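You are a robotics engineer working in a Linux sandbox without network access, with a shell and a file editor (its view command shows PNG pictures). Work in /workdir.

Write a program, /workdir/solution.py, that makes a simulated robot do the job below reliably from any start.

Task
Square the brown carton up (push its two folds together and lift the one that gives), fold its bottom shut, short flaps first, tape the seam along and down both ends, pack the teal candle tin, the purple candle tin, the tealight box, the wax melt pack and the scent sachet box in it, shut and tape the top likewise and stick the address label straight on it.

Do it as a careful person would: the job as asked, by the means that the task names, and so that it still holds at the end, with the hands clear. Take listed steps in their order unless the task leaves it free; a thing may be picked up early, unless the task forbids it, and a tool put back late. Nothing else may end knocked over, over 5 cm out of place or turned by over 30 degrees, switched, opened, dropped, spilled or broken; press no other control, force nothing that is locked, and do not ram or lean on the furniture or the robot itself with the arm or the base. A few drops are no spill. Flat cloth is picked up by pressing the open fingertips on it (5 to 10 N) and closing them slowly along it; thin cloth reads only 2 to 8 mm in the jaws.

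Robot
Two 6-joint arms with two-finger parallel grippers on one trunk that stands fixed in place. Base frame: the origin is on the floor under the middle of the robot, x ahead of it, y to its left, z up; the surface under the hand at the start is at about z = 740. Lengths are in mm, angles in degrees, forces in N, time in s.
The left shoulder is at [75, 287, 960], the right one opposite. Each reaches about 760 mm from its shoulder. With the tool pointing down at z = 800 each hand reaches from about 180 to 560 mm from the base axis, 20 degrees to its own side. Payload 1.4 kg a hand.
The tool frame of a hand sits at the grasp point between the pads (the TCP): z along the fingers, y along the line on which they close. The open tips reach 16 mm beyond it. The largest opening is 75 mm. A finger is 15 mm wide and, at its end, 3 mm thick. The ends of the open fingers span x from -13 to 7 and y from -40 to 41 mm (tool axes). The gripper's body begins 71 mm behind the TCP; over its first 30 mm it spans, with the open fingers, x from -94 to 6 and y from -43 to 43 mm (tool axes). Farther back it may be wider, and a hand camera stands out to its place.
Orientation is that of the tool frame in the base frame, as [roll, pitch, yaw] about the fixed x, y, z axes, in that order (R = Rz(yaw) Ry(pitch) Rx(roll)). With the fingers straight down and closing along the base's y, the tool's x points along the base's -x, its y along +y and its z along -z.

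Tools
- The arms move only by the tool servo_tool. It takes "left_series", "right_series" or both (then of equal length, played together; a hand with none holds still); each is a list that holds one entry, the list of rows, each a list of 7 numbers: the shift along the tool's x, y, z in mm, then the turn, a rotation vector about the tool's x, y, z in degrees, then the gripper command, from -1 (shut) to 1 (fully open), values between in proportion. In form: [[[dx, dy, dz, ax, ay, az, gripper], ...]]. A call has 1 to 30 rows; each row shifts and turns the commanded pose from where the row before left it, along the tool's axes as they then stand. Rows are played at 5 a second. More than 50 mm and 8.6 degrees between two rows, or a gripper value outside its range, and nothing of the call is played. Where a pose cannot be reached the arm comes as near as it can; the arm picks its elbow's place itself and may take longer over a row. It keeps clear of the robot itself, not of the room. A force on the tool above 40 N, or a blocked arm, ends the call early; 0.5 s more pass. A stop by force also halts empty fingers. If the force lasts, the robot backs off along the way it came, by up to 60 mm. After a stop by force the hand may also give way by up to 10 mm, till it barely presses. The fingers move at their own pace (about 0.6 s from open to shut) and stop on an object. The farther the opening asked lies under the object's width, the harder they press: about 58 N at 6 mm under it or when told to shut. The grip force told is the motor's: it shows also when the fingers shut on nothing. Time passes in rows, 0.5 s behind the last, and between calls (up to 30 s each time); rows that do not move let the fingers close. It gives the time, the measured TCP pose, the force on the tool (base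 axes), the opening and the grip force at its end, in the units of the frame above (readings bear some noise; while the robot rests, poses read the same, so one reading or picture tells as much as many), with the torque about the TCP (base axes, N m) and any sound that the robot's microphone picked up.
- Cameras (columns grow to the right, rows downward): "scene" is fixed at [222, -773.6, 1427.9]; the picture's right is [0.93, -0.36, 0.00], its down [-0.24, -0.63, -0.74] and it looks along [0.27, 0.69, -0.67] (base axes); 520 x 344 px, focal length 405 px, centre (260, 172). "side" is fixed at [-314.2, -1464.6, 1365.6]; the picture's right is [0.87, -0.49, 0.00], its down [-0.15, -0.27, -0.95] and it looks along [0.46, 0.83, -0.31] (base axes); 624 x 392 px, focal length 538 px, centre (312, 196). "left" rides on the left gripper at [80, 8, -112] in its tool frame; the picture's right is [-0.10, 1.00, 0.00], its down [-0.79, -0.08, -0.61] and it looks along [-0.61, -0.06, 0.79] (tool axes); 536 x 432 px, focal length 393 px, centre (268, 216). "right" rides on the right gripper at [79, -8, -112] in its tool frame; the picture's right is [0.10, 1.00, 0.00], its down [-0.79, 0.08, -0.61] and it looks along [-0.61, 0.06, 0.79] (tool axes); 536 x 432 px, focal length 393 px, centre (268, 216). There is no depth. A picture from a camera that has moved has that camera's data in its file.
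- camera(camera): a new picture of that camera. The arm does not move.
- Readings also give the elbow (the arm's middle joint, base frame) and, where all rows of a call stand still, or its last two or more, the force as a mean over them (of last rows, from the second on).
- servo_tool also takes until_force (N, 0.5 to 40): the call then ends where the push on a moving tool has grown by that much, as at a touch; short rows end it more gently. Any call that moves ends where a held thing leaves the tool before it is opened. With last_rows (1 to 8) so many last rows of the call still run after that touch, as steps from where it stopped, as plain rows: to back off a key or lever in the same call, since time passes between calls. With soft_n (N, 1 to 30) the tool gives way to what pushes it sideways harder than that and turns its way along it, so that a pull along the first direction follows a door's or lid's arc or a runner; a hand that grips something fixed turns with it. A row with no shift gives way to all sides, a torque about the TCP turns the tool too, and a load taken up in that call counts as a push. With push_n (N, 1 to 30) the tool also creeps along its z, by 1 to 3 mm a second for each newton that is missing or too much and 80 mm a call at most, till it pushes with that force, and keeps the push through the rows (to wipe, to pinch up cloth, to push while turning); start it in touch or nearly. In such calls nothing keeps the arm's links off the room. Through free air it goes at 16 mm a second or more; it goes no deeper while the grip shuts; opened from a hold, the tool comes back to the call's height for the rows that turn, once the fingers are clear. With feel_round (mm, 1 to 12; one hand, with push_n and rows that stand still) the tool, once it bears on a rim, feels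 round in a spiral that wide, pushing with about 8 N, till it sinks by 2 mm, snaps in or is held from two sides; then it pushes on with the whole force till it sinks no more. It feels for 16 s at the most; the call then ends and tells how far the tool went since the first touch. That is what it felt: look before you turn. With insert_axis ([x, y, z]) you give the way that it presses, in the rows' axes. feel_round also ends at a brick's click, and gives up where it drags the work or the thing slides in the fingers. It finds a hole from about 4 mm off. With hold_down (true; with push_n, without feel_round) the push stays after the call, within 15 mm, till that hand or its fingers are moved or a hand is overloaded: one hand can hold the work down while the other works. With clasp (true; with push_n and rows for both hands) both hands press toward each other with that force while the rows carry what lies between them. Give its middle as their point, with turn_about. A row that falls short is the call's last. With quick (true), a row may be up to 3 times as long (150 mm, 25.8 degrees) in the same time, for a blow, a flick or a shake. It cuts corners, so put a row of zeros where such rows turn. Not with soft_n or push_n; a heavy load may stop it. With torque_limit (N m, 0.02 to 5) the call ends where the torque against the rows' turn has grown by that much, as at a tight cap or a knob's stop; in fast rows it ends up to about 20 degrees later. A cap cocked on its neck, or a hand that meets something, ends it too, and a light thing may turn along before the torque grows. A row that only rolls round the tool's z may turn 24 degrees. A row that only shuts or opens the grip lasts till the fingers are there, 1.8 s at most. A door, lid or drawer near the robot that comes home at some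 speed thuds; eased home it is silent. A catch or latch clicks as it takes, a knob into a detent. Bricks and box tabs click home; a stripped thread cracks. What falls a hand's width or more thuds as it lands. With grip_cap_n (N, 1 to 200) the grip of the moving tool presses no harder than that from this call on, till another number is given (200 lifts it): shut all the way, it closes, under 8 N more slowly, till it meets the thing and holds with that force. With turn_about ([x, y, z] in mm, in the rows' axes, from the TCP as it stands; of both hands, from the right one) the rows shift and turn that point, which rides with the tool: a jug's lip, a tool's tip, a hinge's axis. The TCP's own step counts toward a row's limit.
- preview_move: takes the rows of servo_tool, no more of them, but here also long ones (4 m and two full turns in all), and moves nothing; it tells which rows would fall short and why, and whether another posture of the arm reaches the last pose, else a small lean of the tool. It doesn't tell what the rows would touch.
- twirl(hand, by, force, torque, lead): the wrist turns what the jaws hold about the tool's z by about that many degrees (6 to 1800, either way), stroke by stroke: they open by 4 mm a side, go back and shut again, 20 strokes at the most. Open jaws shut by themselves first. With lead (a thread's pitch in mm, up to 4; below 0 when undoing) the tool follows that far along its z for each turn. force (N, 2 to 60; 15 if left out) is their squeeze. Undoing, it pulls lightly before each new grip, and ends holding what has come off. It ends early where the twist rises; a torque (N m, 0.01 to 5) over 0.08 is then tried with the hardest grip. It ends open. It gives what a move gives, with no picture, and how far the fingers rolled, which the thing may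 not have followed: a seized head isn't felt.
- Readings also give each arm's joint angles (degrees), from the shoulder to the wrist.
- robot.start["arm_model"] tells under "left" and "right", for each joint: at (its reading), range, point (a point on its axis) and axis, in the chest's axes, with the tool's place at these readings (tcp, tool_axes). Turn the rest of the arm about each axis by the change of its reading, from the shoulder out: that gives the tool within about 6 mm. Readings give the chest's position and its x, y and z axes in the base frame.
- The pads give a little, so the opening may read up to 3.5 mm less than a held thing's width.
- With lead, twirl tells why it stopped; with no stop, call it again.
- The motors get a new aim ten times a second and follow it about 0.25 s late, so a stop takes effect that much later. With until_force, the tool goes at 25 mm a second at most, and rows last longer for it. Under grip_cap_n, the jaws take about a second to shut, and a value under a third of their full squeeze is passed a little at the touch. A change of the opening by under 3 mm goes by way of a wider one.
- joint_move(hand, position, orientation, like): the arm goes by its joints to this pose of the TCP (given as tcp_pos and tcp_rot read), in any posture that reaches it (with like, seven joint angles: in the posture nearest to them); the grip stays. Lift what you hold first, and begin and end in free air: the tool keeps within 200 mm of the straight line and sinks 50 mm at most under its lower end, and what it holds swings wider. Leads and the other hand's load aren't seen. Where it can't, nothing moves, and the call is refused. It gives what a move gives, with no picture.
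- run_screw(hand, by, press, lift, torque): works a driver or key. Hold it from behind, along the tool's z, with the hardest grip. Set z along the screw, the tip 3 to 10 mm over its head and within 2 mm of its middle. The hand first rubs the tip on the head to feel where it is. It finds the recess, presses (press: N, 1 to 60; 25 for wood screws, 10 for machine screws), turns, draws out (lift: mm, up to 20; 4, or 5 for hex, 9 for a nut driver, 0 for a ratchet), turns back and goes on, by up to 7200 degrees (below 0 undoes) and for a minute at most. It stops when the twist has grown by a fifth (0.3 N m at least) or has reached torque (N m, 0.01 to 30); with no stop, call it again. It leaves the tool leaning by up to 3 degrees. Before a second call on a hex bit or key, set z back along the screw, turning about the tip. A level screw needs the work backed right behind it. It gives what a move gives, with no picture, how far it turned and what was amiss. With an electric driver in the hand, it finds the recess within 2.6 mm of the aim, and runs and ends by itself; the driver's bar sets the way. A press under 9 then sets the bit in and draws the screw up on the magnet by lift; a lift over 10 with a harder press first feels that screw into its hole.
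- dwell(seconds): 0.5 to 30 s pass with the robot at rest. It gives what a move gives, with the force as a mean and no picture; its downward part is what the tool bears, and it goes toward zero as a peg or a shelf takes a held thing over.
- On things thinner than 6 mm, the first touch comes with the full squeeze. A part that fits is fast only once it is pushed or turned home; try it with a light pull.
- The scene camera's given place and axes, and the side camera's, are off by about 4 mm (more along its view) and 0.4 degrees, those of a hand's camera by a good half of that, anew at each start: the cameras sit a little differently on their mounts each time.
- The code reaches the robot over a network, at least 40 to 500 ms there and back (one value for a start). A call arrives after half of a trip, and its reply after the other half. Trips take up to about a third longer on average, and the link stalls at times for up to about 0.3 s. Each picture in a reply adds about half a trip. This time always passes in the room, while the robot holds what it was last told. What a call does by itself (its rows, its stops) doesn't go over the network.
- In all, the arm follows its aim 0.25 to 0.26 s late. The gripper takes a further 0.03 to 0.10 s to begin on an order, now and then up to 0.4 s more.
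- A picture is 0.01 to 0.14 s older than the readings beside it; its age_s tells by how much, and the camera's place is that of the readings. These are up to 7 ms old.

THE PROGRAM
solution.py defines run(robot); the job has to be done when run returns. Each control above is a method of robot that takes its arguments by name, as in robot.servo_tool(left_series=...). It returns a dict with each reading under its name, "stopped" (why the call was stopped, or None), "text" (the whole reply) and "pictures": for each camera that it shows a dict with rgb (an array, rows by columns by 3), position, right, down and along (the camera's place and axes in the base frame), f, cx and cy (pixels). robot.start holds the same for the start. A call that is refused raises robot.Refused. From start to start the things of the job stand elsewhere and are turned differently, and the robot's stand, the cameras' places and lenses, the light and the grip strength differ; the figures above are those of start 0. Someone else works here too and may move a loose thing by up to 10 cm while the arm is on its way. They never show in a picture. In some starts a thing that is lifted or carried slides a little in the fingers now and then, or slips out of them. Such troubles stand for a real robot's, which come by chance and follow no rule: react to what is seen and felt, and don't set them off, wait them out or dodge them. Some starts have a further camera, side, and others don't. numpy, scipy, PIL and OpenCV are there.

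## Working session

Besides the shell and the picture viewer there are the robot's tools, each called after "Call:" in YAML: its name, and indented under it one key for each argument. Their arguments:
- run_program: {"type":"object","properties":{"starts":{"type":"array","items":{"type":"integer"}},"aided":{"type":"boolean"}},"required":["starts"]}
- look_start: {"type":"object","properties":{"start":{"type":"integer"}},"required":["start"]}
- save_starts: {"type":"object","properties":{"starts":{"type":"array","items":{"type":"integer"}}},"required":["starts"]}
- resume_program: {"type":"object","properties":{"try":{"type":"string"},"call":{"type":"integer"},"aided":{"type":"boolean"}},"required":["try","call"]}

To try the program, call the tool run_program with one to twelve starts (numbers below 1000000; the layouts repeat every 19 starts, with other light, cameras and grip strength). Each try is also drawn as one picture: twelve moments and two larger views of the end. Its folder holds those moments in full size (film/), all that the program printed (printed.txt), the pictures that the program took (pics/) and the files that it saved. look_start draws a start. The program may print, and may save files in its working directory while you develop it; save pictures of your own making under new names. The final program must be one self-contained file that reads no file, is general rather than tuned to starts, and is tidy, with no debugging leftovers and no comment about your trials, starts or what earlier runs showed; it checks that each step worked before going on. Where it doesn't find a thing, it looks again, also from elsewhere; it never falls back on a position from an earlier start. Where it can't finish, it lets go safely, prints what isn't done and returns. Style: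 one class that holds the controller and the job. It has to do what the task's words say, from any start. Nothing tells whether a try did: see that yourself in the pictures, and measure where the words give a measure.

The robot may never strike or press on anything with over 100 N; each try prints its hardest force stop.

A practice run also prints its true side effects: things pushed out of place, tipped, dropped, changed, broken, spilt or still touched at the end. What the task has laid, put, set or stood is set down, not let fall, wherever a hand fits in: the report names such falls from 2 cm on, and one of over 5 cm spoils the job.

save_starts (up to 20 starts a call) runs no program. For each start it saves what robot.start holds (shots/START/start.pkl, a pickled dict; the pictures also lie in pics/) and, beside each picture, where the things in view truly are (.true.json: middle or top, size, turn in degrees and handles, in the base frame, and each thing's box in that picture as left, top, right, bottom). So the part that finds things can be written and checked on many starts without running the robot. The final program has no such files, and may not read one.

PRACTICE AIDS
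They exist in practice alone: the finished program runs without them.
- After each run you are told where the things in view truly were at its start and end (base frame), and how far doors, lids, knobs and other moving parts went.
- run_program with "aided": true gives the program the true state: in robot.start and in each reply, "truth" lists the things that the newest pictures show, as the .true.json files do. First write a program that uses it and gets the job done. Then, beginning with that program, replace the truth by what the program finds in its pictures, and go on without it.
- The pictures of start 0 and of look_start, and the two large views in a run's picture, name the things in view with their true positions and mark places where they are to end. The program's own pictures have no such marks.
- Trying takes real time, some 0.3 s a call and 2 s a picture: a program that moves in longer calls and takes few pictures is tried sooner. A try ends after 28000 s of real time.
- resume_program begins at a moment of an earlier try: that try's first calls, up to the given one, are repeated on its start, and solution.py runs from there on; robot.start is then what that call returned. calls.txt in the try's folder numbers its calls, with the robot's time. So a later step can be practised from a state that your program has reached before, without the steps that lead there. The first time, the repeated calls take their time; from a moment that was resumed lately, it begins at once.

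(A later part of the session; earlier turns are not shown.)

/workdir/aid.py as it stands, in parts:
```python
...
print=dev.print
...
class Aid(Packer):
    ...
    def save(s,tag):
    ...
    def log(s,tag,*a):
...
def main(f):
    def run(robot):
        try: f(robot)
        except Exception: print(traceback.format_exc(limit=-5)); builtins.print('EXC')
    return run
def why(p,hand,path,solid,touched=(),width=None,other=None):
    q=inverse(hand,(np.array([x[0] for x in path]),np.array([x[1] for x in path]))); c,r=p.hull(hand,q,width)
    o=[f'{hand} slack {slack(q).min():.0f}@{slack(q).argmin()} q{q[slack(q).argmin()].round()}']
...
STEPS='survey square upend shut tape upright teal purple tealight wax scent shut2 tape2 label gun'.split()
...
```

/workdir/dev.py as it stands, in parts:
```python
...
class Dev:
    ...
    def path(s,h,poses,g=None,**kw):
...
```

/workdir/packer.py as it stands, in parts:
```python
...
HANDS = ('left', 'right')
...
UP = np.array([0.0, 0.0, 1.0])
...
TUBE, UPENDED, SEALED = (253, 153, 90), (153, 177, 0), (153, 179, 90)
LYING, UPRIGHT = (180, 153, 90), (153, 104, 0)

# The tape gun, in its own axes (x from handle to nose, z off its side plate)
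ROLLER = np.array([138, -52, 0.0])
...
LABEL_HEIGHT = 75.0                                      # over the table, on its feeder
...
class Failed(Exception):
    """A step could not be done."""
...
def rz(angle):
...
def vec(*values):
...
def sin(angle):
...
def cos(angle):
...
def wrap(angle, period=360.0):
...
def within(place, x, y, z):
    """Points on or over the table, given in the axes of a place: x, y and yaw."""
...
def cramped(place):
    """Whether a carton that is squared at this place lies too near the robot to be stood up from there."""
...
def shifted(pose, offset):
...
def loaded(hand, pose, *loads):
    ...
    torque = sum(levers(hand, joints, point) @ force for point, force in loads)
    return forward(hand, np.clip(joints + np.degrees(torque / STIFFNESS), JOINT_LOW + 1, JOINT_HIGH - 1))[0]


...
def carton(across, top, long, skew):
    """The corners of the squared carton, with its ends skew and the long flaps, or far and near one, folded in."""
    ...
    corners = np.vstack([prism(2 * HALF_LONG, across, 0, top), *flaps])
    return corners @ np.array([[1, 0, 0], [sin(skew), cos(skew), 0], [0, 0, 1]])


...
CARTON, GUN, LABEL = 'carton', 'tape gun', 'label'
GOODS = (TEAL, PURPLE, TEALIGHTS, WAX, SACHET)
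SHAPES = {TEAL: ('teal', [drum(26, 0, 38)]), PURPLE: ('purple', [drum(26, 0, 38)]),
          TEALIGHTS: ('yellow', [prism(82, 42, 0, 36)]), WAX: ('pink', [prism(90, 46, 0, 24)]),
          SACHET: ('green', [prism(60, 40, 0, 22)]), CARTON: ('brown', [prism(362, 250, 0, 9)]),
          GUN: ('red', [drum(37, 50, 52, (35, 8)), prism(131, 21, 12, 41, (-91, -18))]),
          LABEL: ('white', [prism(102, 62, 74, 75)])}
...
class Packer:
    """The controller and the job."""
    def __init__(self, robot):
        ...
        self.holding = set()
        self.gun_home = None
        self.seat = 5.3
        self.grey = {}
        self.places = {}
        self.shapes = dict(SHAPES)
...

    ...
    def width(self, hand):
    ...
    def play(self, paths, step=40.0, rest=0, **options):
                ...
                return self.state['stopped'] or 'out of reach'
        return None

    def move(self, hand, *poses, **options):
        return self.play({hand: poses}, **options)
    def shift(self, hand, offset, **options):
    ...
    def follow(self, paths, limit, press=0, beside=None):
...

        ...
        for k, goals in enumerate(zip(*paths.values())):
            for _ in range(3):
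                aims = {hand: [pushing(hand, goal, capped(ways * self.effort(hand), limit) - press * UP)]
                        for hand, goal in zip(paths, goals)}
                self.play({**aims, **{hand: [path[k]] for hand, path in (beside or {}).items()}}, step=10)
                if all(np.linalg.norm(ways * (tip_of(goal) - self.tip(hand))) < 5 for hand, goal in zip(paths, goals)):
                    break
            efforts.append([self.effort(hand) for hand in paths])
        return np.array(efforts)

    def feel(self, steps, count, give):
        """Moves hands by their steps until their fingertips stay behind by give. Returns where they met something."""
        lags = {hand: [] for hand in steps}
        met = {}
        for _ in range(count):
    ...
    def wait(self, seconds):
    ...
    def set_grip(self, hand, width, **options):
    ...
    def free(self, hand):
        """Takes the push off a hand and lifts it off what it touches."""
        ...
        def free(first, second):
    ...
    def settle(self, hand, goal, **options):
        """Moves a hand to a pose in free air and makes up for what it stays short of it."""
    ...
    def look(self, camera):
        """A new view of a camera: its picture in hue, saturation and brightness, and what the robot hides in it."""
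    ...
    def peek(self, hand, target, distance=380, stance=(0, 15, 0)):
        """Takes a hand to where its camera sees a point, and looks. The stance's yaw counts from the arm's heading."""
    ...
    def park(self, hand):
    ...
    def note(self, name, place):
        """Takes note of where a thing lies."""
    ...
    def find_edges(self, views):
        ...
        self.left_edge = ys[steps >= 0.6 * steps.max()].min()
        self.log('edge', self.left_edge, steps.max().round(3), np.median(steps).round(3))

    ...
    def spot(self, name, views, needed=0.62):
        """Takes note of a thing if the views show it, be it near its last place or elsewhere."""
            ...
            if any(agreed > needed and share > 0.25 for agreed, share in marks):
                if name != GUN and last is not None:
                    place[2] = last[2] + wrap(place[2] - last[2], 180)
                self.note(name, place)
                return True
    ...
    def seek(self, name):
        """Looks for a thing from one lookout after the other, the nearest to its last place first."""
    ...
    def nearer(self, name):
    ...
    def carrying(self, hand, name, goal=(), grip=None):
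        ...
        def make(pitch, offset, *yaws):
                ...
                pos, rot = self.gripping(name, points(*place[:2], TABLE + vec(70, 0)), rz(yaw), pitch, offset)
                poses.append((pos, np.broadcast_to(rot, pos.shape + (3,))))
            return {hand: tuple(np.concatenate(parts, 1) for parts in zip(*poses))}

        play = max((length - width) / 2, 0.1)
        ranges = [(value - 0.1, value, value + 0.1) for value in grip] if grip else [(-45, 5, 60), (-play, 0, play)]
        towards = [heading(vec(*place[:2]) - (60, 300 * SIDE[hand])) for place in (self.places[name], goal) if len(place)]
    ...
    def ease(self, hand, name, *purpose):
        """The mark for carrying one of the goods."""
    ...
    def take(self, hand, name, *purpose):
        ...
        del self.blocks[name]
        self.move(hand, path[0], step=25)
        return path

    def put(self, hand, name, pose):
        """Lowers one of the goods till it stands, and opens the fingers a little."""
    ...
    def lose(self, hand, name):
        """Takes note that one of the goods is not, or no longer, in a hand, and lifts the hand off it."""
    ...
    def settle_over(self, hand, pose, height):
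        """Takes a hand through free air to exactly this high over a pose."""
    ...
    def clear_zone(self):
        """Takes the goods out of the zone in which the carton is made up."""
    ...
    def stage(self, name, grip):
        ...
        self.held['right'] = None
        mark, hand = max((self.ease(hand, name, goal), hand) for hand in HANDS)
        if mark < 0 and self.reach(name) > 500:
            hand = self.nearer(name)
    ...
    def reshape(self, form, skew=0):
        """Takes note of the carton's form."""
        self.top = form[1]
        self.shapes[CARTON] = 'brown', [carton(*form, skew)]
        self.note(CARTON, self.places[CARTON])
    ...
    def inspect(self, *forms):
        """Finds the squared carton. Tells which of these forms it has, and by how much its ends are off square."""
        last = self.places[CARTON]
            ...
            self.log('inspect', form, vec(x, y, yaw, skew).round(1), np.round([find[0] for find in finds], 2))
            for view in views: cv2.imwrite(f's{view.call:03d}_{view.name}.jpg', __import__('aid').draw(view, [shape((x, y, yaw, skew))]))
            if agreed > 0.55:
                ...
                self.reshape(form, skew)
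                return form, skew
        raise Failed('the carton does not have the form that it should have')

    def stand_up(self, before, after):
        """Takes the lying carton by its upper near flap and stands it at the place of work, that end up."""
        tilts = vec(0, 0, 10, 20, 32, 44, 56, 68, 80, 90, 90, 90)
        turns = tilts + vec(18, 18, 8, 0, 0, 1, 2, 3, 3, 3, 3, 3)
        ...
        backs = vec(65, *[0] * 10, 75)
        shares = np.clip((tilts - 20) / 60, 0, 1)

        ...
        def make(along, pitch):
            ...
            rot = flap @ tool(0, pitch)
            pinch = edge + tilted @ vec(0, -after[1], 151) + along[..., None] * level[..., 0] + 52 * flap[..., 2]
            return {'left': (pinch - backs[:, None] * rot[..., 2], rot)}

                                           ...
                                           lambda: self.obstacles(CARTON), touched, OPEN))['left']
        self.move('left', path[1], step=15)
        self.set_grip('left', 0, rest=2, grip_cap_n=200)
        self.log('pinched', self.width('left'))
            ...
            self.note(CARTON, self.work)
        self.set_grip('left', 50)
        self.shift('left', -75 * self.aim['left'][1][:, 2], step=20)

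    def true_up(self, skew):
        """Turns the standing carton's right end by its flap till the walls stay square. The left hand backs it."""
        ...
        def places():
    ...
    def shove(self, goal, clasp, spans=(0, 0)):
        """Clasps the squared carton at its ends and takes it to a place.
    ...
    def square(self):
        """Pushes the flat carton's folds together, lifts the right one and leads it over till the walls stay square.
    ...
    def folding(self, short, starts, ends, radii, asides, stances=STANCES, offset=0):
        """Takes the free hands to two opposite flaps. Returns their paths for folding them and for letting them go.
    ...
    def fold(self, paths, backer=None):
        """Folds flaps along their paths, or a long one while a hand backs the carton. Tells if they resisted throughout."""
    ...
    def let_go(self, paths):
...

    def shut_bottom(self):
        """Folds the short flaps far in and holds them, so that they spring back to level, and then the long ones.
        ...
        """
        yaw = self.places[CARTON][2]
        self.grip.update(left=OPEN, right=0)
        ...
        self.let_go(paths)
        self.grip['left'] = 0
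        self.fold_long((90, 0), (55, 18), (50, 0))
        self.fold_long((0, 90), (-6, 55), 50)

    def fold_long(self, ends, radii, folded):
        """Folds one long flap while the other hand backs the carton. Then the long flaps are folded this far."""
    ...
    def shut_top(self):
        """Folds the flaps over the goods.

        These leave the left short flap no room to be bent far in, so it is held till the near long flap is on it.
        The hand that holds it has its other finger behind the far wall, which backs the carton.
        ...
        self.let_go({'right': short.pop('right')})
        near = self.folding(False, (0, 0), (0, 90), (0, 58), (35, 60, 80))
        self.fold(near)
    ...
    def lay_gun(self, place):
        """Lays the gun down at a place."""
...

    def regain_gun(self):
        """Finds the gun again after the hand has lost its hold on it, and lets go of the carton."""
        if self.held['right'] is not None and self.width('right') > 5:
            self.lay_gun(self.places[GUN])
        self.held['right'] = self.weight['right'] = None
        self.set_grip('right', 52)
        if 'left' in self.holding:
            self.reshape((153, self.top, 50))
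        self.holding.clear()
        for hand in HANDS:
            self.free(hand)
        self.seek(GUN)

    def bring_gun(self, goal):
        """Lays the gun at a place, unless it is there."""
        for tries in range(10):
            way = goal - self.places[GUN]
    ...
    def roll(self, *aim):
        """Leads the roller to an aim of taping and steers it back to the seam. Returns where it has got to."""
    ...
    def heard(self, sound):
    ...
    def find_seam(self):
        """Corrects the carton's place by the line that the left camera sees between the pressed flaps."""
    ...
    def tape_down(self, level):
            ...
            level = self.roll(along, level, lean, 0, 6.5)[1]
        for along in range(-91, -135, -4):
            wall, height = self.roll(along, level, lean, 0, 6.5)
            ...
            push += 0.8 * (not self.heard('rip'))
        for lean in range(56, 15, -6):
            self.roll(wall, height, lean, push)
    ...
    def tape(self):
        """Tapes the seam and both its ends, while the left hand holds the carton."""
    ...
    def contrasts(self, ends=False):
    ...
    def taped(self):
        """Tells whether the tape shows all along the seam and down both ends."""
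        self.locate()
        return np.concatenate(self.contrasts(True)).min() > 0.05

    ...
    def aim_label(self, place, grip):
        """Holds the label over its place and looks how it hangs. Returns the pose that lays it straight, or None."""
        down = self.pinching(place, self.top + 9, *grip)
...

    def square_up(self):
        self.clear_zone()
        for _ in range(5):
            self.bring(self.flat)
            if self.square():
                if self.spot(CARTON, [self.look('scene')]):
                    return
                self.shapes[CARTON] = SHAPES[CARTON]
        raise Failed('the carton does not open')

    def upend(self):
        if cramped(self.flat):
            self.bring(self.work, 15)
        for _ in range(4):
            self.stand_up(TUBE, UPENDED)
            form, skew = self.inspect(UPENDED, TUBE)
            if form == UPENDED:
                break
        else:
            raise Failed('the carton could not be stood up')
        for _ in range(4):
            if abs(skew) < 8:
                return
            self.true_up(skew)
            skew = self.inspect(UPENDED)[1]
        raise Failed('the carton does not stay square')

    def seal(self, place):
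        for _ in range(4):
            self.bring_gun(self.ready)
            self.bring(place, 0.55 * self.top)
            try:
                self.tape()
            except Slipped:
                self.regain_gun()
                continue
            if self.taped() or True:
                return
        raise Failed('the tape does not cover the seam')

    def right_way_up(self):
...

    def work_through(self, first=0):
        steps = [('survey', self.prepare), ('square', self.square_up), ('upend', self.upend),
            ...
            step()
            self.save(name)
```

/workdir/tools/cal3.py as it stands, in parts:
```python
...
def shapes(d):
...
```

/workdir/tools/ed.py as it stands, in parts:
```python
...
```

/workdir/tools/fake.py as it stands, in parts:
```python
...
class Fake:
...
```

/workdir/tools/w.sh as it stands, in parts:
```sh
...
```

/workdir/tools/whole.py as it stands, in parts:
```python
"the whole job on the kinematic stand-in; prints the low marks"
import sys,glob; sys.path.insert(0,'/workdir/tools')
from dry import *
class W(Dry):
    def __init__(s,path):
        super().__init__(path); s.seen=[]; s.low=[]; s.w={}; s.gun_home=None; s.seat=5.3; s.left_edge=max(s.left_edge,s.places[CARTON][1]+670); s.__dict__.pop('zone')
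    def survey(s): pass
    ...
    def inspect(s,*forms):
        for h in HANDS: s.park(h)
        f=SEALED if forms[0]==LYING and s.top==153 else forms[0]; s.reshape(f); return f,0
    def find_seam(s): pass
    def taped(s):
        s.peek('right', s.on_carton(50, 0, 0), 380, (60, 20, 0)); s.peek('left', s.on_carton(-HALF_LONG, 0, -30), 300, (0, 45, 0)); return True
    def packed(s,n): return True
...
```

```bash
cd /workdir; cat > /tmp/e3.py <<'EOF'
import sys; sys.path.insert(0,'/workdir/tools')
from ed import *
B='b_motion'; E='e_square'; F='f_carton'; H='h_job'; A='a_head'; S='a_sight'; D='d_goods'; C='c_survey'; G='g_label'
cut(F,"        for along in range(-91, -135, -4):","        for lean in range(56, 15, -6):",'''        for along in range(-95, -165, -5):
            wall, height = self.roll(along, level, lean, 0, 6.5)
            if height < level - 5.5:
                break
        self.roll(wall, level - 20, lean, 0.5)
        push = 5.5
        for height in np.linspace(level - 25, level - min(85, self.top - 27), 4):
            wall = self.roll(wall, height, lean, push)[0]
            if wall > -85:
                raise Failed('the tape gun did not get down the left end')
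            push += 0.8 * (not self.heard('rip'))
''')
sub(C,'''                if name != GUN and last is not None:
                    place[2] = last[2] + wrap(place[2] - last[2], 180)
''','''                if name != GUN and last is not None:
                    place[2] = last[2] + wrap(place[2] - last[2], 180) * (len(parts[0]) < 24)
''')
sub(D,'''                poses.append((pos, np.broadcast_to(rot, pos.shape + (3,))))
''','''                back = 55 * np.tan(np.radians(pitch)) * vec(not poses, 0)
                poses.append((pos - back[..., None] * rz(yaw)[..., 0], np.broadcast_to(rot, pos.shape + (3,))))
''')
sub(D,"[(-45, 5, 60), (-play, 0, play)]","[(-45, 5, 52), (-play, 0, play)]")
sub(D,"        self.move(hand, path[0], step=25)\n        return path","        self.taken = name, path[1]\n        self.move(hand, shifted(path[1], 70 * UP), step=25)\n        return path")
sub(D,"        mark, hand = max((self.ease(hand, name, goal), hand) for hand in HANDS)\n","        mark, _, hand = max((min(self.ease(hand, name, goal), 0.5), hand == self.nearer(name), hand) for hand in HANDS)\n")
sub(B,"        self.gun_home = None\n","        self.taken = None\n        self.gun_home = None\n")
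sub(S,'''    return corners @ np.array([[1, 0, 0], [sin(skew), cos(skew), 0], [0, 0, 1]])
''','''    shear, axis = np.eye(3), 2 if top == TUBE[1] else 1
    shear[axis, [0, axis]] = sin(skew), cos(skew)
    return corners @ shear
''')
sub(E,"        self.top = form[1]\n","        self.form, self.top, self.skew = form, form[1], skew\n")
sub(B,"        self.seat = 5.3\n","        self.seat = 5.3\n        self.form = None\n")
cut(E,"        tilts = vec(0, 0, 10, 20,","        shares = np.clip((tilts",'''        tilts = vec(0, 0, 0, 10, 20, 32, 44, 56, 68, 80, 90, 90, 90)
        turns = tilts + vec(18, 18, 18, 8, 0, 0, 1, 2, 3, 3, 3, 3, 3)
        lifts = vec(-15, -15, 0, 0, 6, *[14] * 6, 3, 3)
        backs = vec(70, *[0] * 11, 75)
''')
sub(E,"            pinch = edge + tilted @ vec(0, -after[1], 151) + along[..., None] * level[..., 0] + 52 * flap[..., 2]\n",
"            pinch = edge + tilted @ vec(151 * sin(self.skew), -after[1], 151 * cos(self.skew)) + 52 * flap[..., 2]\n            pinch = pinch + along[..., None] * level[..., 0]\n")
cut(E,"        self.move('left', path[1], step=15)\n        self.set_grip('left', 0","        self.set_grip('left', 50)",'''        self.settle('left', path[0])
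        self.move('left', *path[1:3], step=15)
        self.set_grip('left', 0, rest=2, grip_cap_n=200)
        self.log('pinched', self.width('left'))
        if self.width('left') > 1:
            self.move('left', *path[3:11], step=20)
            self.settle('left', path[10])
            self.log('up')
            self.move('left', path[11], step=5)
            self.log('down')
            self.note(CARTON, self.work)
''')
sub(E,"self.shift('left', -75 * self.aim['left'][1][:, 2], step=20)","self.shift('left', -75 * self.aim['left'][1][:, 2], step=20)")
# flaps as steps of their own
cut(F,"    def shut_bottom(self):","        yaw = self.places",'''    def fold_short(self):
        """Folds the short flaps far in and holds them, so that they spring back to level.

        The left hand is open: its two fingers keep the loose walls square.
        """
''')
sub(F,'''        self.grip['left'] = 0
        self.fold_long((90, 0), (55, 18), (50, 0))
        self.fold_long((0, 90), (-6, 55), 50)
''','')
sub(F,"        for _ in range(3):\n            paths = self.folding(False","        self.grip['left'] = 0\n        for _ in range(3):\n            paths = self.folding(False")
cut(F,"        near = self.folding(False, (0, 0), (0, 90)","    # The tape gun",'''        for _ in range(3):
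            near = self.folding(False, (0, 0), (0, 90), (0, 58), (35, 60, 80))
            held = self.fold(near)
            self.wait(8 if held else 0.5)
            self.let_go(near)
            if held:
                break
        self.let_go(short)
        if not held:
            raise Failed('the near long flap could not be folded')
        self.reshape((153, self.top, (0, 50)))

''')
sub(F,'"""Folds the flaps over the goods.\n\n        These leave','"""Folds the short flaps and the near long one over the goods.\n\n        These leave')
sub(F,"return np.concatenate(self.contrasts(True)).min() > 0.05","return np.concatenate(self.contrasts(True)).min() > 0.08")
sub(F,'''        self.holding.clear()
        self.log('taped')
''','''        self.holding.clear()
        self.log('taped')
''')
cut(F,"    def regain_gun(self):","    def bring_gun(",'''    def regain_gun(self):
        """Lets go of the carton, lays the gun down if the hand still has it, and finds it again."""
        if 'left' in self.holding:
            self.reshape((153, self.top, 50))
        self.holding.clear()
        self.free('left')
        self.park('left')
        if self.held['right'] is not None and self.width('right') > 5:
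            self.free('right')
            self.lay_gun(self.places[GUN])
        self.held['right'] = self.weight['right'] = None
        self.set_grip('right', 52)
        self.free('right')
        self.seek(GUN)

''')
sub(G,'''        """Holds the label over its place and looks how it hangs. Returns the pose that lays it straight, or None."""''','''        """Holds the label over its place and looks how it hangs. Returns the pose that lays it straight.

        Returns None if the label has stayed on its feeder.
        """''')
sub(G,'''< 0.5:
            return None
''','''< 0.5:
            view = self.peek('right', within(self.places[LABEL], 0, 0, LABEL_HEIGHT), 450)
            return None if self.spot(LABEL, [view, self.look('scene')]) else down
''')
cut(H,"    def square_up(self):",None,'''    def square_up(self):
        self.clear_zone()
        for _ in range(5):
            self.bring(self.flat)
            if self.square():
                if self.spot(CARTON, [self.look('scene')]):
                    return
                self.shapes[CARTON] = SHAPES[CARTON]
        raise Failed('the carton does not open')

    def upend(self):
        """Stands the carton on its top flaps and sees to it that its walls are square."""
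        if self.form == TUBE and cramped(self.places[CARTON]) and cramped(self.flat):
            self.bring(self.work, 15)
        for _ in range(7):
            if self.form == TUBE:
                self.stand_up(TUBE, UPENDED)
            elif abs(self.skew) > 8:
                self.true_up(self.skew)
            else:
                return
            self.inspect(UPENDED, TUBE)
        raise Failed('the carton could not be stood up square')

    def seal(self, place):
        for _ in range(5):
            self.bring_gun(self.ready)
            self.bring(place, 0.55 * self.top)
            try:
                self.tape()
            except (Slipped, Failed):
                self.log('trouble', __import__('traceback').format_exc(limit=-2))
                self.regain_gun()
                continue
            if self.taped():
                return
        raise Failed('the tape does not cover the seam')

    def right_way_up(self):
        """Tips the carton on its side and stands it on its taped bottom. It may swing on to that by itself."""
        for _ in range(6):
            if self.form == LYING:
                self.stand_up(LYING, UPRIGHT)
            else:
                self.bring(self.work, 0.55 * self.top)
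                self.shove(self.work, (-55, 90), (SEALED[0], LYING[0]))
            if self.inspect(LYING, SEALED) == SEALED and self.contrasts()[0].mean() < 0.12:
                self.reshape(UPRIGHT)
                return
        raise Failed('the carton could not be stood on its bottom')

    def tidy_up(self):
        if self.gun_home is not None:
            self.bring_gun(self.gun_home)
        for hand in HANDS:
            self.park(hand)

    def back_off(self):
        """Puts what the hands hold back where it lay, and takes them out of the way."""
        if self.weight['right'] is not None:
            self.regain_gun()
        self.holding.clear()
        for hand in HANDS:
            if self.held[hand] is not None:
                name, pose = self.taken
                if self.width(hand) > 5:
                    self.settle_over(hand, pose, 50)
                    self.put(hand, name, pose)
                    self.note(name, self.places[name])
                self.lose(hand, name)
            self.free(hand)
        for hand in HANDS:
            self.park(hand)

    def attempt(self, step, *arguments):
        """Does a step. Returns what went wrong, or None."""
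        try:
            step(*arguments)
        except Exception as trouble:
            self.log('trouble', __import__('traceback').format_exc(limit=-4))
            return str(trouble) or type(trouble).__name__
        return None

    def work_through(self, first=0):
        """Does the steps in their order, each with up to three attempts."""
        steps = [('find the things', self.prepare),
                 ('square the carton', self.square_up),
                 ('upend it', self.upend),
                 ("fold the bottom's short flaps", self.fold_short),
                 ("fold the bottom's far flap", self.fold_long, (90, 0), (55, 18), (50, 0)),
                 ("fold the bottom's near flap", self.fold_long, (0, 90), (-6, 55), 50),
                 ('tape the bottom', lambda: self.seal(self.work)),
                 ('stand the carton upright', self.right_way_up),
                 *((f'pack the {name}', self.pack, name) for name in GOODS),
                 ("fold the top's short flaps and near flap", self.shut_top),
                 ("fold the top's far flap", self.fold_long, (90, 0), (55, -6), 50),
                 ('tape the top', lambda: self.seal(self.final)),
                 ('stick the label on', self.stick_label),
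                 ('put the tape gun back', self.tidy_up)]
        for k, (_, *step) in enumerate(steps):
            if k < first: continue
            for _ in range(3):
                trouble = self.attempt(*step)
                if not trouble:
                    break
                self.attempt(self.back_off)
            else:
                self.attempt(self.tidy_up)
                print(f'Gave up: {trouble}. Not done:', '; '.join(what for what, *_ in steps[k:]))
                return
            self.save(__import__('aid').STEPS[k])
        print('The job is done.')
''')
sub(E,"                return form, skew\n","                return form\n")
sub(E,'"""Finds the squared carton. Tells which of these forms it has, and by how much its ends are off square."""','"""Finds the squared carton and by how much it is off square. Tells which of these forms it has."""')
EOF
python3 /tmp/e3.py; sed -i "s/^STEPS=.*/STEPS='survey square upend short far shut tape upright teal purple tealight wax scent near2 shut2 tape2 label gun'.split()/" aid.py
python3 - <<'EOF'
s=open('/workdir/tools/whole.py').read()
s=s.replace("return f,0","return f").replace("s.seat=5.3;","s.seat=5.3; s.form=None;").replace("    def find_seam(s): pass","    def find_seam(s): pass\n    def log(s,t,*a):\n        if t=='trouble': s.low.append(a[0][-300:])")
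open('/workdir/tools/whole.py','w').write(s)
EOF
cat > tools/final.py <<'EOF'
"strips the development lines off packer.py and writes final.py"
import ast,re
src=open('/workdir/packer.py').read(); lines=src.split('\n'); drop=set()
for n in ast.walk(ast.parse(src)):
    if isinstance(n,ast.Expr) and isinstance(n.value,ast.Call) and ast.unparse(n.value.func) in('self.log','self.save','self.cam','cv2.imwrite'): drop|=set(range(n.lineno-1,n.end_lineno))
out='\n'.join(l for k,l in enumerate(lines) if k not in drop and 'if k < first' not in l).replace('work_through(self, first=0)','work_through(self)')
out=out.rstrip()+'\n\n\ndef run(robot):\n    Packer(robot).work_through()\n'
assert '__import__' not in out; compile(out,'f','exec'); open('/workdir/final.py','w').write(out); print(len(out.split('\n')),'lines; over 120:',sum(len(l)>120 for l in out.split('\n')))
EOF
tools/w.sh 7 10; python3 tools/final.py
```

```text
The job is done.
7 flat [ 435. -215.  -88.] work [ 434. -126.  -54.] final [ 435. -200.  -64.] 21s
   |square |upend folding:0.39 |short |far |shut handling:0.48 handling:0.48 |tape |upright |goods |near2 |shut2 |tape2 |label handling:0.55 handling:0.55 |gun
The job is done.
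10 flat [ 405. -224.  -78.] work [ 400. -160.  -56.] final [ 435. -200.  -64.] 22s
   |square stand_up:-0.09 
     left slack 13@8 q[ 56.  38.  54.  41. 100. -17.]; solid 105 table ball -35 moment 1; touched 23 0 ball -41 moment 5; gap -23@7
 |upend folding:0.34 |short |far |shut |tape |upright |teal |purple |tealight carrying:0.26 |wax |scent |near2 |shut2 |tape2 |label |gun
2341 lines; over 120: 10
```

```bash
cd /workdir; ls; ls runs | tail -5; cat tools/build.sh; cat tools/full.py; wc -l src/*
```

```text
__pycache__
aid.py
dev.py
final.py
kin.py
packer.py
pics
runs
shots
solution.py
src
start0
tools
view
099_start7
099_start9
100_start2
101_start10
101_start3
#!/bin/bash
cd /workdir; cat src/[a-y]_*.py > packer.py
import sys; sys.path.insert(0,'/workdir')
from aid import *
@main
def run(robot):
    p=Aid(robot); GOODSLOG[0]=LABELLOG[0]=1; p.work_through()
      0 src/__pycache__
    323 src/a_head.py
    292 src/a_sight.py
    311 src/b_motion.py
    214 src/c_survey.py
    244 src/d_goods.py
    382 src/e_square.py
    362 src/f_carton.py
    110 src/g_label.py
    139 src/h_job.py
   2377 totalwc: src/__pycache__: Is a directory
```

```bash
cd /workdir; tools/build.sh; cp tools/full.py solution.py; python3 -c "import packer, aid; print('ok')"; cat aid.py; cat src/h_job.py
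```

```text
ok
"development wrapper: truth, logging, saved state"
import sys,os,builtins,pickle,traceback,time
sys.path.insert(0,'/workdir')
from packer import *
import packer,dev
from dev import f0,f1,ypr
np.set_printoptions(precision=1,suppress=True,linewidth=170)
print=dev.print
def draw(v,sets,colour=(0,255,0)):
    im=v.rgb[:,:,::-1].copy(); im[v.clear==0]//=2
    for parts in sets:
        for part in parts:
            if ((part-v.camera[0])@v.camera[1])[:,2].min()>10: cv2.polylines(im,[cv2.convexHull(np.int32(np.round(project(v,part)*16)))],True,colour,1,cv2.LINE_AA,4)
    return im[::-1,::-1].copy() if v.name in HANDS else im
def near(r):
    H=[]
    for h in HANDS:
        pose=(vec(*r[h+'_tcp_pos']),Rotation.from_euler('xyz',r[h+'_tcp_rot'],degrees=True).as_matrix()); H.append(hull(h,inverse(h,pose),r[h+'_grip_width']))
    (a,ra),(b,rb)=H; D=np.linalg.norm(a[:,None]-b,axis=-1)-ra[:,None]-rb; i,j=np.unravel_index(D.argmin(),D.shape)
    open('/workdir/view/meets.txt','a').write(repr([r[h+k] for h in HANDS for k in('_tcp_pos','_tcp_rot','_grip_width')])+'\n')
    return f'gap {D.min():.0f} balls {i-len(a)},{j-len(b)}'
WALL_T={}; CPU0=[0]
class Aid(Packer):
    def __init__(s,robot):
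        s.T={}; s.calls=0; s.views=[]; s.seen=[]
        class R:
            start=robot.start; Refused=robot.Refused
            def __getattr__(_,k):
                def f(**kw):
                    t=time.time(); r=getattr(robot,k)(**kw); s.calls+=1; s.keep(r); kk=k[:3]+('F' if 'until_force' in kw else ''); w=WALL_T.setdefault(kk,[0,0,0]); w[0]+=1; w[1]+=time.time()-t; w[2]+=max([len(v[0]) for n,v in kw.items() if 'series' in n]+[5*kw.get('seconds',0)])
                    if k=='camera': s.pic=r['pictures'][kw['camera']]
                    if r.get('stopped'): print('  STOP',s.calls,r['stopped'])
                    for kk,v in r.items():
                        if 'out of reach' in kk: print('  !!',s.calls,kk[:5],v[:90],near(r) if 'other arm' in v else '')
                        if 'heard' in kk and 'rip' not in v: print('  sound',s.calls,v)
                    return r
                return f
        super().__init__(R()); s.keep(robot.start)
    def keep(s,r):
        if r.get('truth'):
            s.seen=r['truth']
            for t in r['truth']:
                n=t['name']
                if n=='candle tin':
                    d=[(np.linalg.norm(np.subtract(s.T[k]['centre'],t['centre']))+abs(wrap(s.T[k]['yaw']-t['yaw']))*.2 if k in s.T else 45,k) for k in('tin0','tin1')]; n=min(d)[1]
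                s.T[n]=t
    def cam(s,c):
        try: return s.robot.camera(camera=c)
        except s.robot.Refused: pass
    def look(s,c):
        v=super().look(c); v.rgb=s.pic['rgb']; v.call=s.calls; s.views.append(v); return v
    def dump(s,tag):
        "pickles the views taken since the last dump"
        for v in s.views: v.patches={}
        pickle.dump((s.views,s.fields()),open(f'{tag}.views','wb')); s.views=[]
    def fields(s): return {k:v for k,v in s.__dict__.items() if k not in('robot','views','pic')}
    def save(s,tag):
        pickle.dump(s.fields(),open(f'{tag}.state','wb')); print('#####',tag,'call',s.calls,'t',s.state['time_s'],'wall',*[f'{k}:{v[0]}/{v[2]:.0f}/{v[1]:.0f}s' for k,v in WALL_T.items()],f'cpu {time.process_time()-CPU0[0]:.0f}s'); WALL_T.clear(); CPU0[0]=time.process_time()
    def load(s,path): s.__dict__.update(pickle.load(open('/workdir/runs/'+path+'.state','rb')))
    def tr(s):
        o=[]
        W={t['name'].split()[2]:t for t in s.seen if t['name'].endswith(' wall')}
        if VERB[0] and W and not any(t['name']=='brown carton' for t in s.seen):
            n,t=list(W.items())[0]; o.append(f"{n}{f0(t['centre'])}a{np.degrees(np.arcsin(abs(t['axis'][2]))):.0f}")
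        for t in s.seen:
            n=t['name']
            if n=='brown carton': o.append(f"C{f0(t['centre'])}y{t['yaw']:.0f}t{t['tilt']}")
            elif GOODSLOG[0] and n in('candle tin',TEALIGHTS,WAX,SACHET) and CARTON in s.places and np.linalg.norm(t['centre'][:2]-s.places[CARTON][:2])<130:
                C=s.T.get('brown carton inside'); pl=vec(*C['top'][:2],C['yaw']) if C else s.places[CARTON]
                o.append(n[0]+f0((vec(*t['centre'])-within(pl,0,0,0))@rz(pl[2]))+f"y{wrap(t['yaw']-pl[2],180):.0f}t{t.get('tilt')}")
            elif n=='address label' and LABELLOG[0] and t['centre'][2]>820: o.append(f"A{f0(t['centre'])}y{t['yaw']:.0f}t{t.get('tilt')}")
            elif n=='red tape gun' and t['centre'][2]>775: o.append(f"G{f0(t['centre'])}t{t['tilt']}")
            elif 'moves' in t and 'carton' in n and abs(t['now'])>3: o.append(''.join(w[0] for w in n.replace('back','k').split()[2:])+f"={t['now']:.0f}")
        return ' '.join(sorted(o))
    def log(s,tag,*a):
        print(s.calls,tag,*a,*[h[0].upper()+f0(s.tip(h))+f0(s.force(h)) for h in HANDS if abs(s.tip(h)[1])<540 or s.tip(h)[0]>130],s.tr())
def main(f):
    def run(robot):
        try: f(robot)
        except Exception: print(traceback.format_exc(limit=-5)); builtins.print('EXC')
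    return run
def why(p,hand,path,solid,touched=(),width=None,other=None):
    q=inverse(hand,(np.array([x[0] for x in path]),np.array([x[1] for x in path]))); c,r=p.hull(hand,q,width)
    o=[f'{hand} slack {slack(q).min():.0f}@{slack(q).argmin()} q{q[slack(q).argmin()].round()}']
    names={id(b):n for n,B in p.blocks.items() for b in B}
    for nm,B,k0 in (('solid',solid,0),('touched',touched,len(r)-BEHIND)):
        if not len(B) or np.isnan(q).any(): continue
        D=np.array([[clearance(c[:,k:k+1],r[k:k+1],[b]) for k in range(k0,len(r))] for b in B]); i=np.unravel_index(D.argmin(),D.shape)
        o.append(f'{nm} {D.min():.0f} {names.get(id(B[i[0]]),i[0])} ball {i[1]+k0-len(r)} moment {i[2]}')
    q2=p.joints(OTHER[hand])[None] if other is None else inverse(OTHER[hand],(np.array([x[0] for x in other]),np.array([x[1] for x in other])))
    g=spacing((c,r),p.hull(OTHER[hand],q2,None if other is None else width)); o.append(f'gap {g.min():.0f}@{g.argmin()}')
    return '; '.join(o)
def _plan(s,make,ranges,solid,touched=(),width=None,*a,**k):
    t=time.process_time(); x,mark=Packer.plan(s,make,ranges,solid,touched,width,*a,**k); who=make.__qualname__.split('.')[1]
    if who=='opening' and not hasattr(s,'zone'): return x,mark
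    if who not in('peek','carrying') or mark<0.6: print(s.calls,'plan',who,f'{mark:.2f}',x.round(),f'{time.process_time()-t:.1f}s')
    if mark<0.4:
        paths=spelled(make,x)
        for h in paths: print('    why',why(s,h,paths[h],solid,touched,width,paths.get(OTHER[h])))
    return x,mark
Aid.plan=_plan
def _spot(s,name,views,*a):
    b=s.places.get(name); ok=Packer.spot(s,name,views,*a); c,parts=s.shapes[name]
    if ok:
        pl=s.places[name]; a,sh=match(views,c,placed(parts,pl))
        print(s.calls,'spot',name,f0(pl),'moved',None if b is None else f0(pl-b),f'{a:.2f} {sh:.2f}','err',s.err(name))
    else: print(s.calls,'spot',name,'FAILED')
    for v in views:
        if hasattr(v,'rgb'): cv2.imwrite(f'v{v.call:03d}_{v.name}.jpg',draw(v,[placed(parts,s.places[name])] if name in s.places else []))
    return ok
Aid.spot=_spot
def _err(s,name):
    pl=s.places[name]
    if 'tin' in name: T=[t for k,t in s.T.items() if k.startswith('tin')]; t=min(T,key=lambda t:np.linalg.norm(t['centre'][:2]-pl[:2])) if T else None
    else: t=s.T.get({CARTON:'brown carton',GUN:'red tape gun',LABEL:'address label'}.get(name,name))
    if t is None: return None
    c=vec(*t['centre']); y=t['yaw']+90*(name==LABEL)
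    if name==CARTON:
        if s.shapes[name][1][0][:,2].max()<20:
            if t not in s.seen: return '?'
            c=c+rz(y)@vec(78.5,-2,0)
        else:
            W={t['name'].split()[2]:t for t in s.seen if t['name'].endswith(' wall')}
            if 'left' in W and 'right' in W: a,b=(vec(*W[k]['centre']) for k in('left','right')); c=(a+b)/2; y=heading(b-a)
            elif 'back' in W and t in s.seen: c=(c+W['back']['centre'])/2
            else: return '?'
    return f0([*(pl[:2]-c[:2]),0 if 'tin' in name else wrap(pl[2]-y,180)])
Aid.err=_err
def resume(robot,path):
    r=robot.dwell(seconds=0.5); robot.start.update(r); p=Aid(robot); st=p.state; p.load(path); p.state=st; p.calls+=1; p.aim={h:true_pose(h,p.command[h],p.error[h]) for h in HANDS} if 'aim' not in pickle.load(open('/workdir/runs/'+path+'.state','rb')) else p.aim; return p
VERB=[0]; GOODSLOG=[0]; LABELLOG=[0]
def _play(s,paths,*a,**k):
    if VERB[0]==2 and len(paths)==2 and len(paths['left'])>3:
        for goals in zip(*paths.values()):
            r=_play(s,{h:[g] for h,g in zip(paths,goals)},*a,**k)
        return r
    r=Packer.play(s,paths,*a,**k)
    if VERB[0]: print('   ',s.calls,*[h[0].upper()+f0(s.tip(h))+'lag'+f1(s.lag(h))+f0(s.force(h)) for h in paths],s.tr())
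    return r
Aid.play=_play
STEPS='survey square upend short far shut tape upright teal purple tealight wax scent near2 shut2 tape2 label gun'.split()
def auto(robot):
    "resumes from the newest saved state that has this time and pose; returns the packer and the next step"
    import glob
    for f in sorted(glob.glob('/workdir/runs/*/*.state'),reverse=True)[:3000]:
        try: st=pickle.load(open(f,'rb'))['state']
        except Exception: continue
        if abs(st['time_s']-robot.start['time_s'])<8 and all(np.linalg.norm(np.subtract(st[h+'_tcp_pos'],robot.start[h+'_tcp_pos']))<6 for h in HANDS):
            path=f[len('/workdir/runs/'):-6]; print('from',path); tag=path.split('/')[1]
            return resume(robot,path),STEPS.index(tag)+1 if tag in STEPS else tag
    raise Exception('no state')
def ends(p):
    for h in HANDS: p.park(h)
    p.look('scene')
    p.peek('left',p.on_carton(-107,0,-40),300,(0,45,0)); p.park('left')
    p.peek('right',p.on_carton(107,0,-40),300,(70,20,0)); p.park('right')
def _marked(name):
    def f(s,*a,**k):
        if hasattr(s,'pic'): pickle.dump(s.fields(),open(f'{name}@{s.calls}.state','wb'))
        loud=name in LOUD_IN and not VERB[0]
        if loud: VERB[0]=1
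        try: return getattr(super(Aid,s),name)(*a,**k)
        finally:
            if loud: VERB[0]=0
    return f
LOUD_IN=set()
for _n in 'square stand_up shove fold_long tape take_gun stow true_up draw_in drag carry take_label tape_up tape_down fold hold_flaps'.split(): setattr(Aid,_n,_marked(_n))

    # The job

    def locate(self):
        """Takes the hands out of the way and finds the carton."""
        for hand in HANDS:
            self.park(hand)
        if not self.spot(CARTON, [self.look('scene')]):
            self.seek(CARTON)

    def bring(self, goal, height=0):
        """Takes the carton to a place, unless it is there. A squared one is clasped at this height."""
        for tries in range(5):
            self.locate()
            if (np.abs(self.places[CARTON] - goal) < vec(12, 15, 3) * (1 + tries / 2)).all():
                return
            if height:
                self.shove(goal, (0, height))
            else:
                self.drag(goal)
        raise Failed('the carton could not be brought to its place')

    def prepare(self):
        self.survey()
        self.lay_out()
        self.log('layout', self.front, self.flat, self.work, self.final, self.places[CARTON], self.places[LABEL], self.places[GUN])

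    def square_up(self):
        self.clear_zone()
        for _ in range(5):
            self.bring(self.flat)
            if self.square():
                if self.spot(CARTON, [self.look('scene')]):
                    return
                self.shapes[CARTON] = SHAPES[CARTON]
        raise Failed('the carton does not open')

    def upend(self):
        """Stands the carton on its top flaps and sees to it that its walls are square."""
        if self.form == TUBE and cramped(self.places[CARTON]) and cramped(self.flat):
            self.bring(self.work, 15)
        for _ in range(7):
            if self.form == TUBE:
                self.stand_up(TUBE, UPENDED)
            elif abs(self.skew) > 8:
                self.true_up(self.skew)
            else:
                return
            self.inspect(UPENDED, TUBE)
        raise Failed('the carton could not be stood up square')

    def seal(self, place):
        for _ in range(5):
            self.bring_gun(self.ready)
            self.bring(place, 0.55 * self.top)
            try:
                self.tape()
            except (Slipped, Failed):
                self.log('trouble', __import__('traceback').format_exc(limit=-2))
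                self.regain_gun()
                continue
            if self.taped():
                return
        raise Failed('the tape does not cover the seam')

    def right_way_up(self):
        """Tips the carton on its side and stands it on its taped bottom. It may swing on to that by itself."""
        for _ in range(6):
            if self.form == LYING:
                self.stand_up(LYING, UPRIGHT)
            else:
                self.bring(self.work, 0.55 * self.top)
                self.shove(self.work, (-55, 90), (SEALED[0], LYING[0]))
            if self.inspect(LYING, SEALED) == SEALED and self.contrasts()[0].mean() < 0.12:
                self.reshape(UPRIGHT)
                return
        raise Failed('the carton could not be stood on its bottom')

    def tidy_up(self):
        if self.gun_home is not None:
            self.bring_gun(self.gun_home)
        for hand in HANDS:
            self.park(hand)

    def back_off(self):
        """Puts what the hands hold back where it lay, and takes them out of the way."""
        if self.weight['right'] is not None:
            self.regain_gun()
        self.holding.clear()
        for hand in HANDS:
            if self.held[hand] is not None:
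                name, pose = self.taken
                if self.width(hand) > 5:
                    self.settle_over(hand, pose, 50)
                    self.put(hand, name, pose)
                    self.note(name, self.places[name])
                self.lose(hand, name)
            self.free(hand)
        for hand in HANDS:
            self.park(hand)

    def attempt(self, step, *arguments):
        """Does a step. Returns what went wrong, or None."""
        try:
            step(*arguments)
        except Exception as trouble:
            self.log('trouble', __import__('traceback').format_exc(limit=-4))
            return str(trouble) or type(trouble).__name__
        return None

    def work_through(self, first=0):
        """Does the steps in their order, each with up to three attempts."""
        steps = [('find the things', self.prepare),
                 ('square the carton', self.square_up),
                 ('upend it', self.upend),
                 ("fold the bottom's short flaps", self.fold_short),
                 ("fold the bottom's far flap", self.fold_long, (90, 0), (55, 18), (50, 0)),
                 ("fold the bottom's near flap", self.fold_long, (0, 90), (-6, 55), 50),
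                 ('tape the bottom', lambda: self.seal(self.work)),
                 ('stand the carton upright', self.right_way_up),
                 *((f'pack the {name}', self.pack, name) for name in GOODS),
                 ("fold the top's short flaps and near flap", self.shut_top),
                 ("fold the top's far flap", self.fold_long, (90, 0), (55, -6), 50),
                 ('tape the top', lambda: self.seal(self.final)),
                 ('stick the label on', self.stick_label),
                 ('put the tape gun back', self.tidy_up)]
        for k, (_, *step) in enumerate(steps):
            if k < first: continue
            for _ in range(3):
                trouble = self.attempt(*step)
                if not trouble:
                    break
                self.attempt(self.back_off)
            else:
                self.attempt(self.tidy_up)
                print(f'Gave up: {trouble}. Not done:', '; '.join(what for what, *_ in steps[k:]))
                return
            self.save(__import__('aid').STEPS[k])
        print('The job is done.')
```

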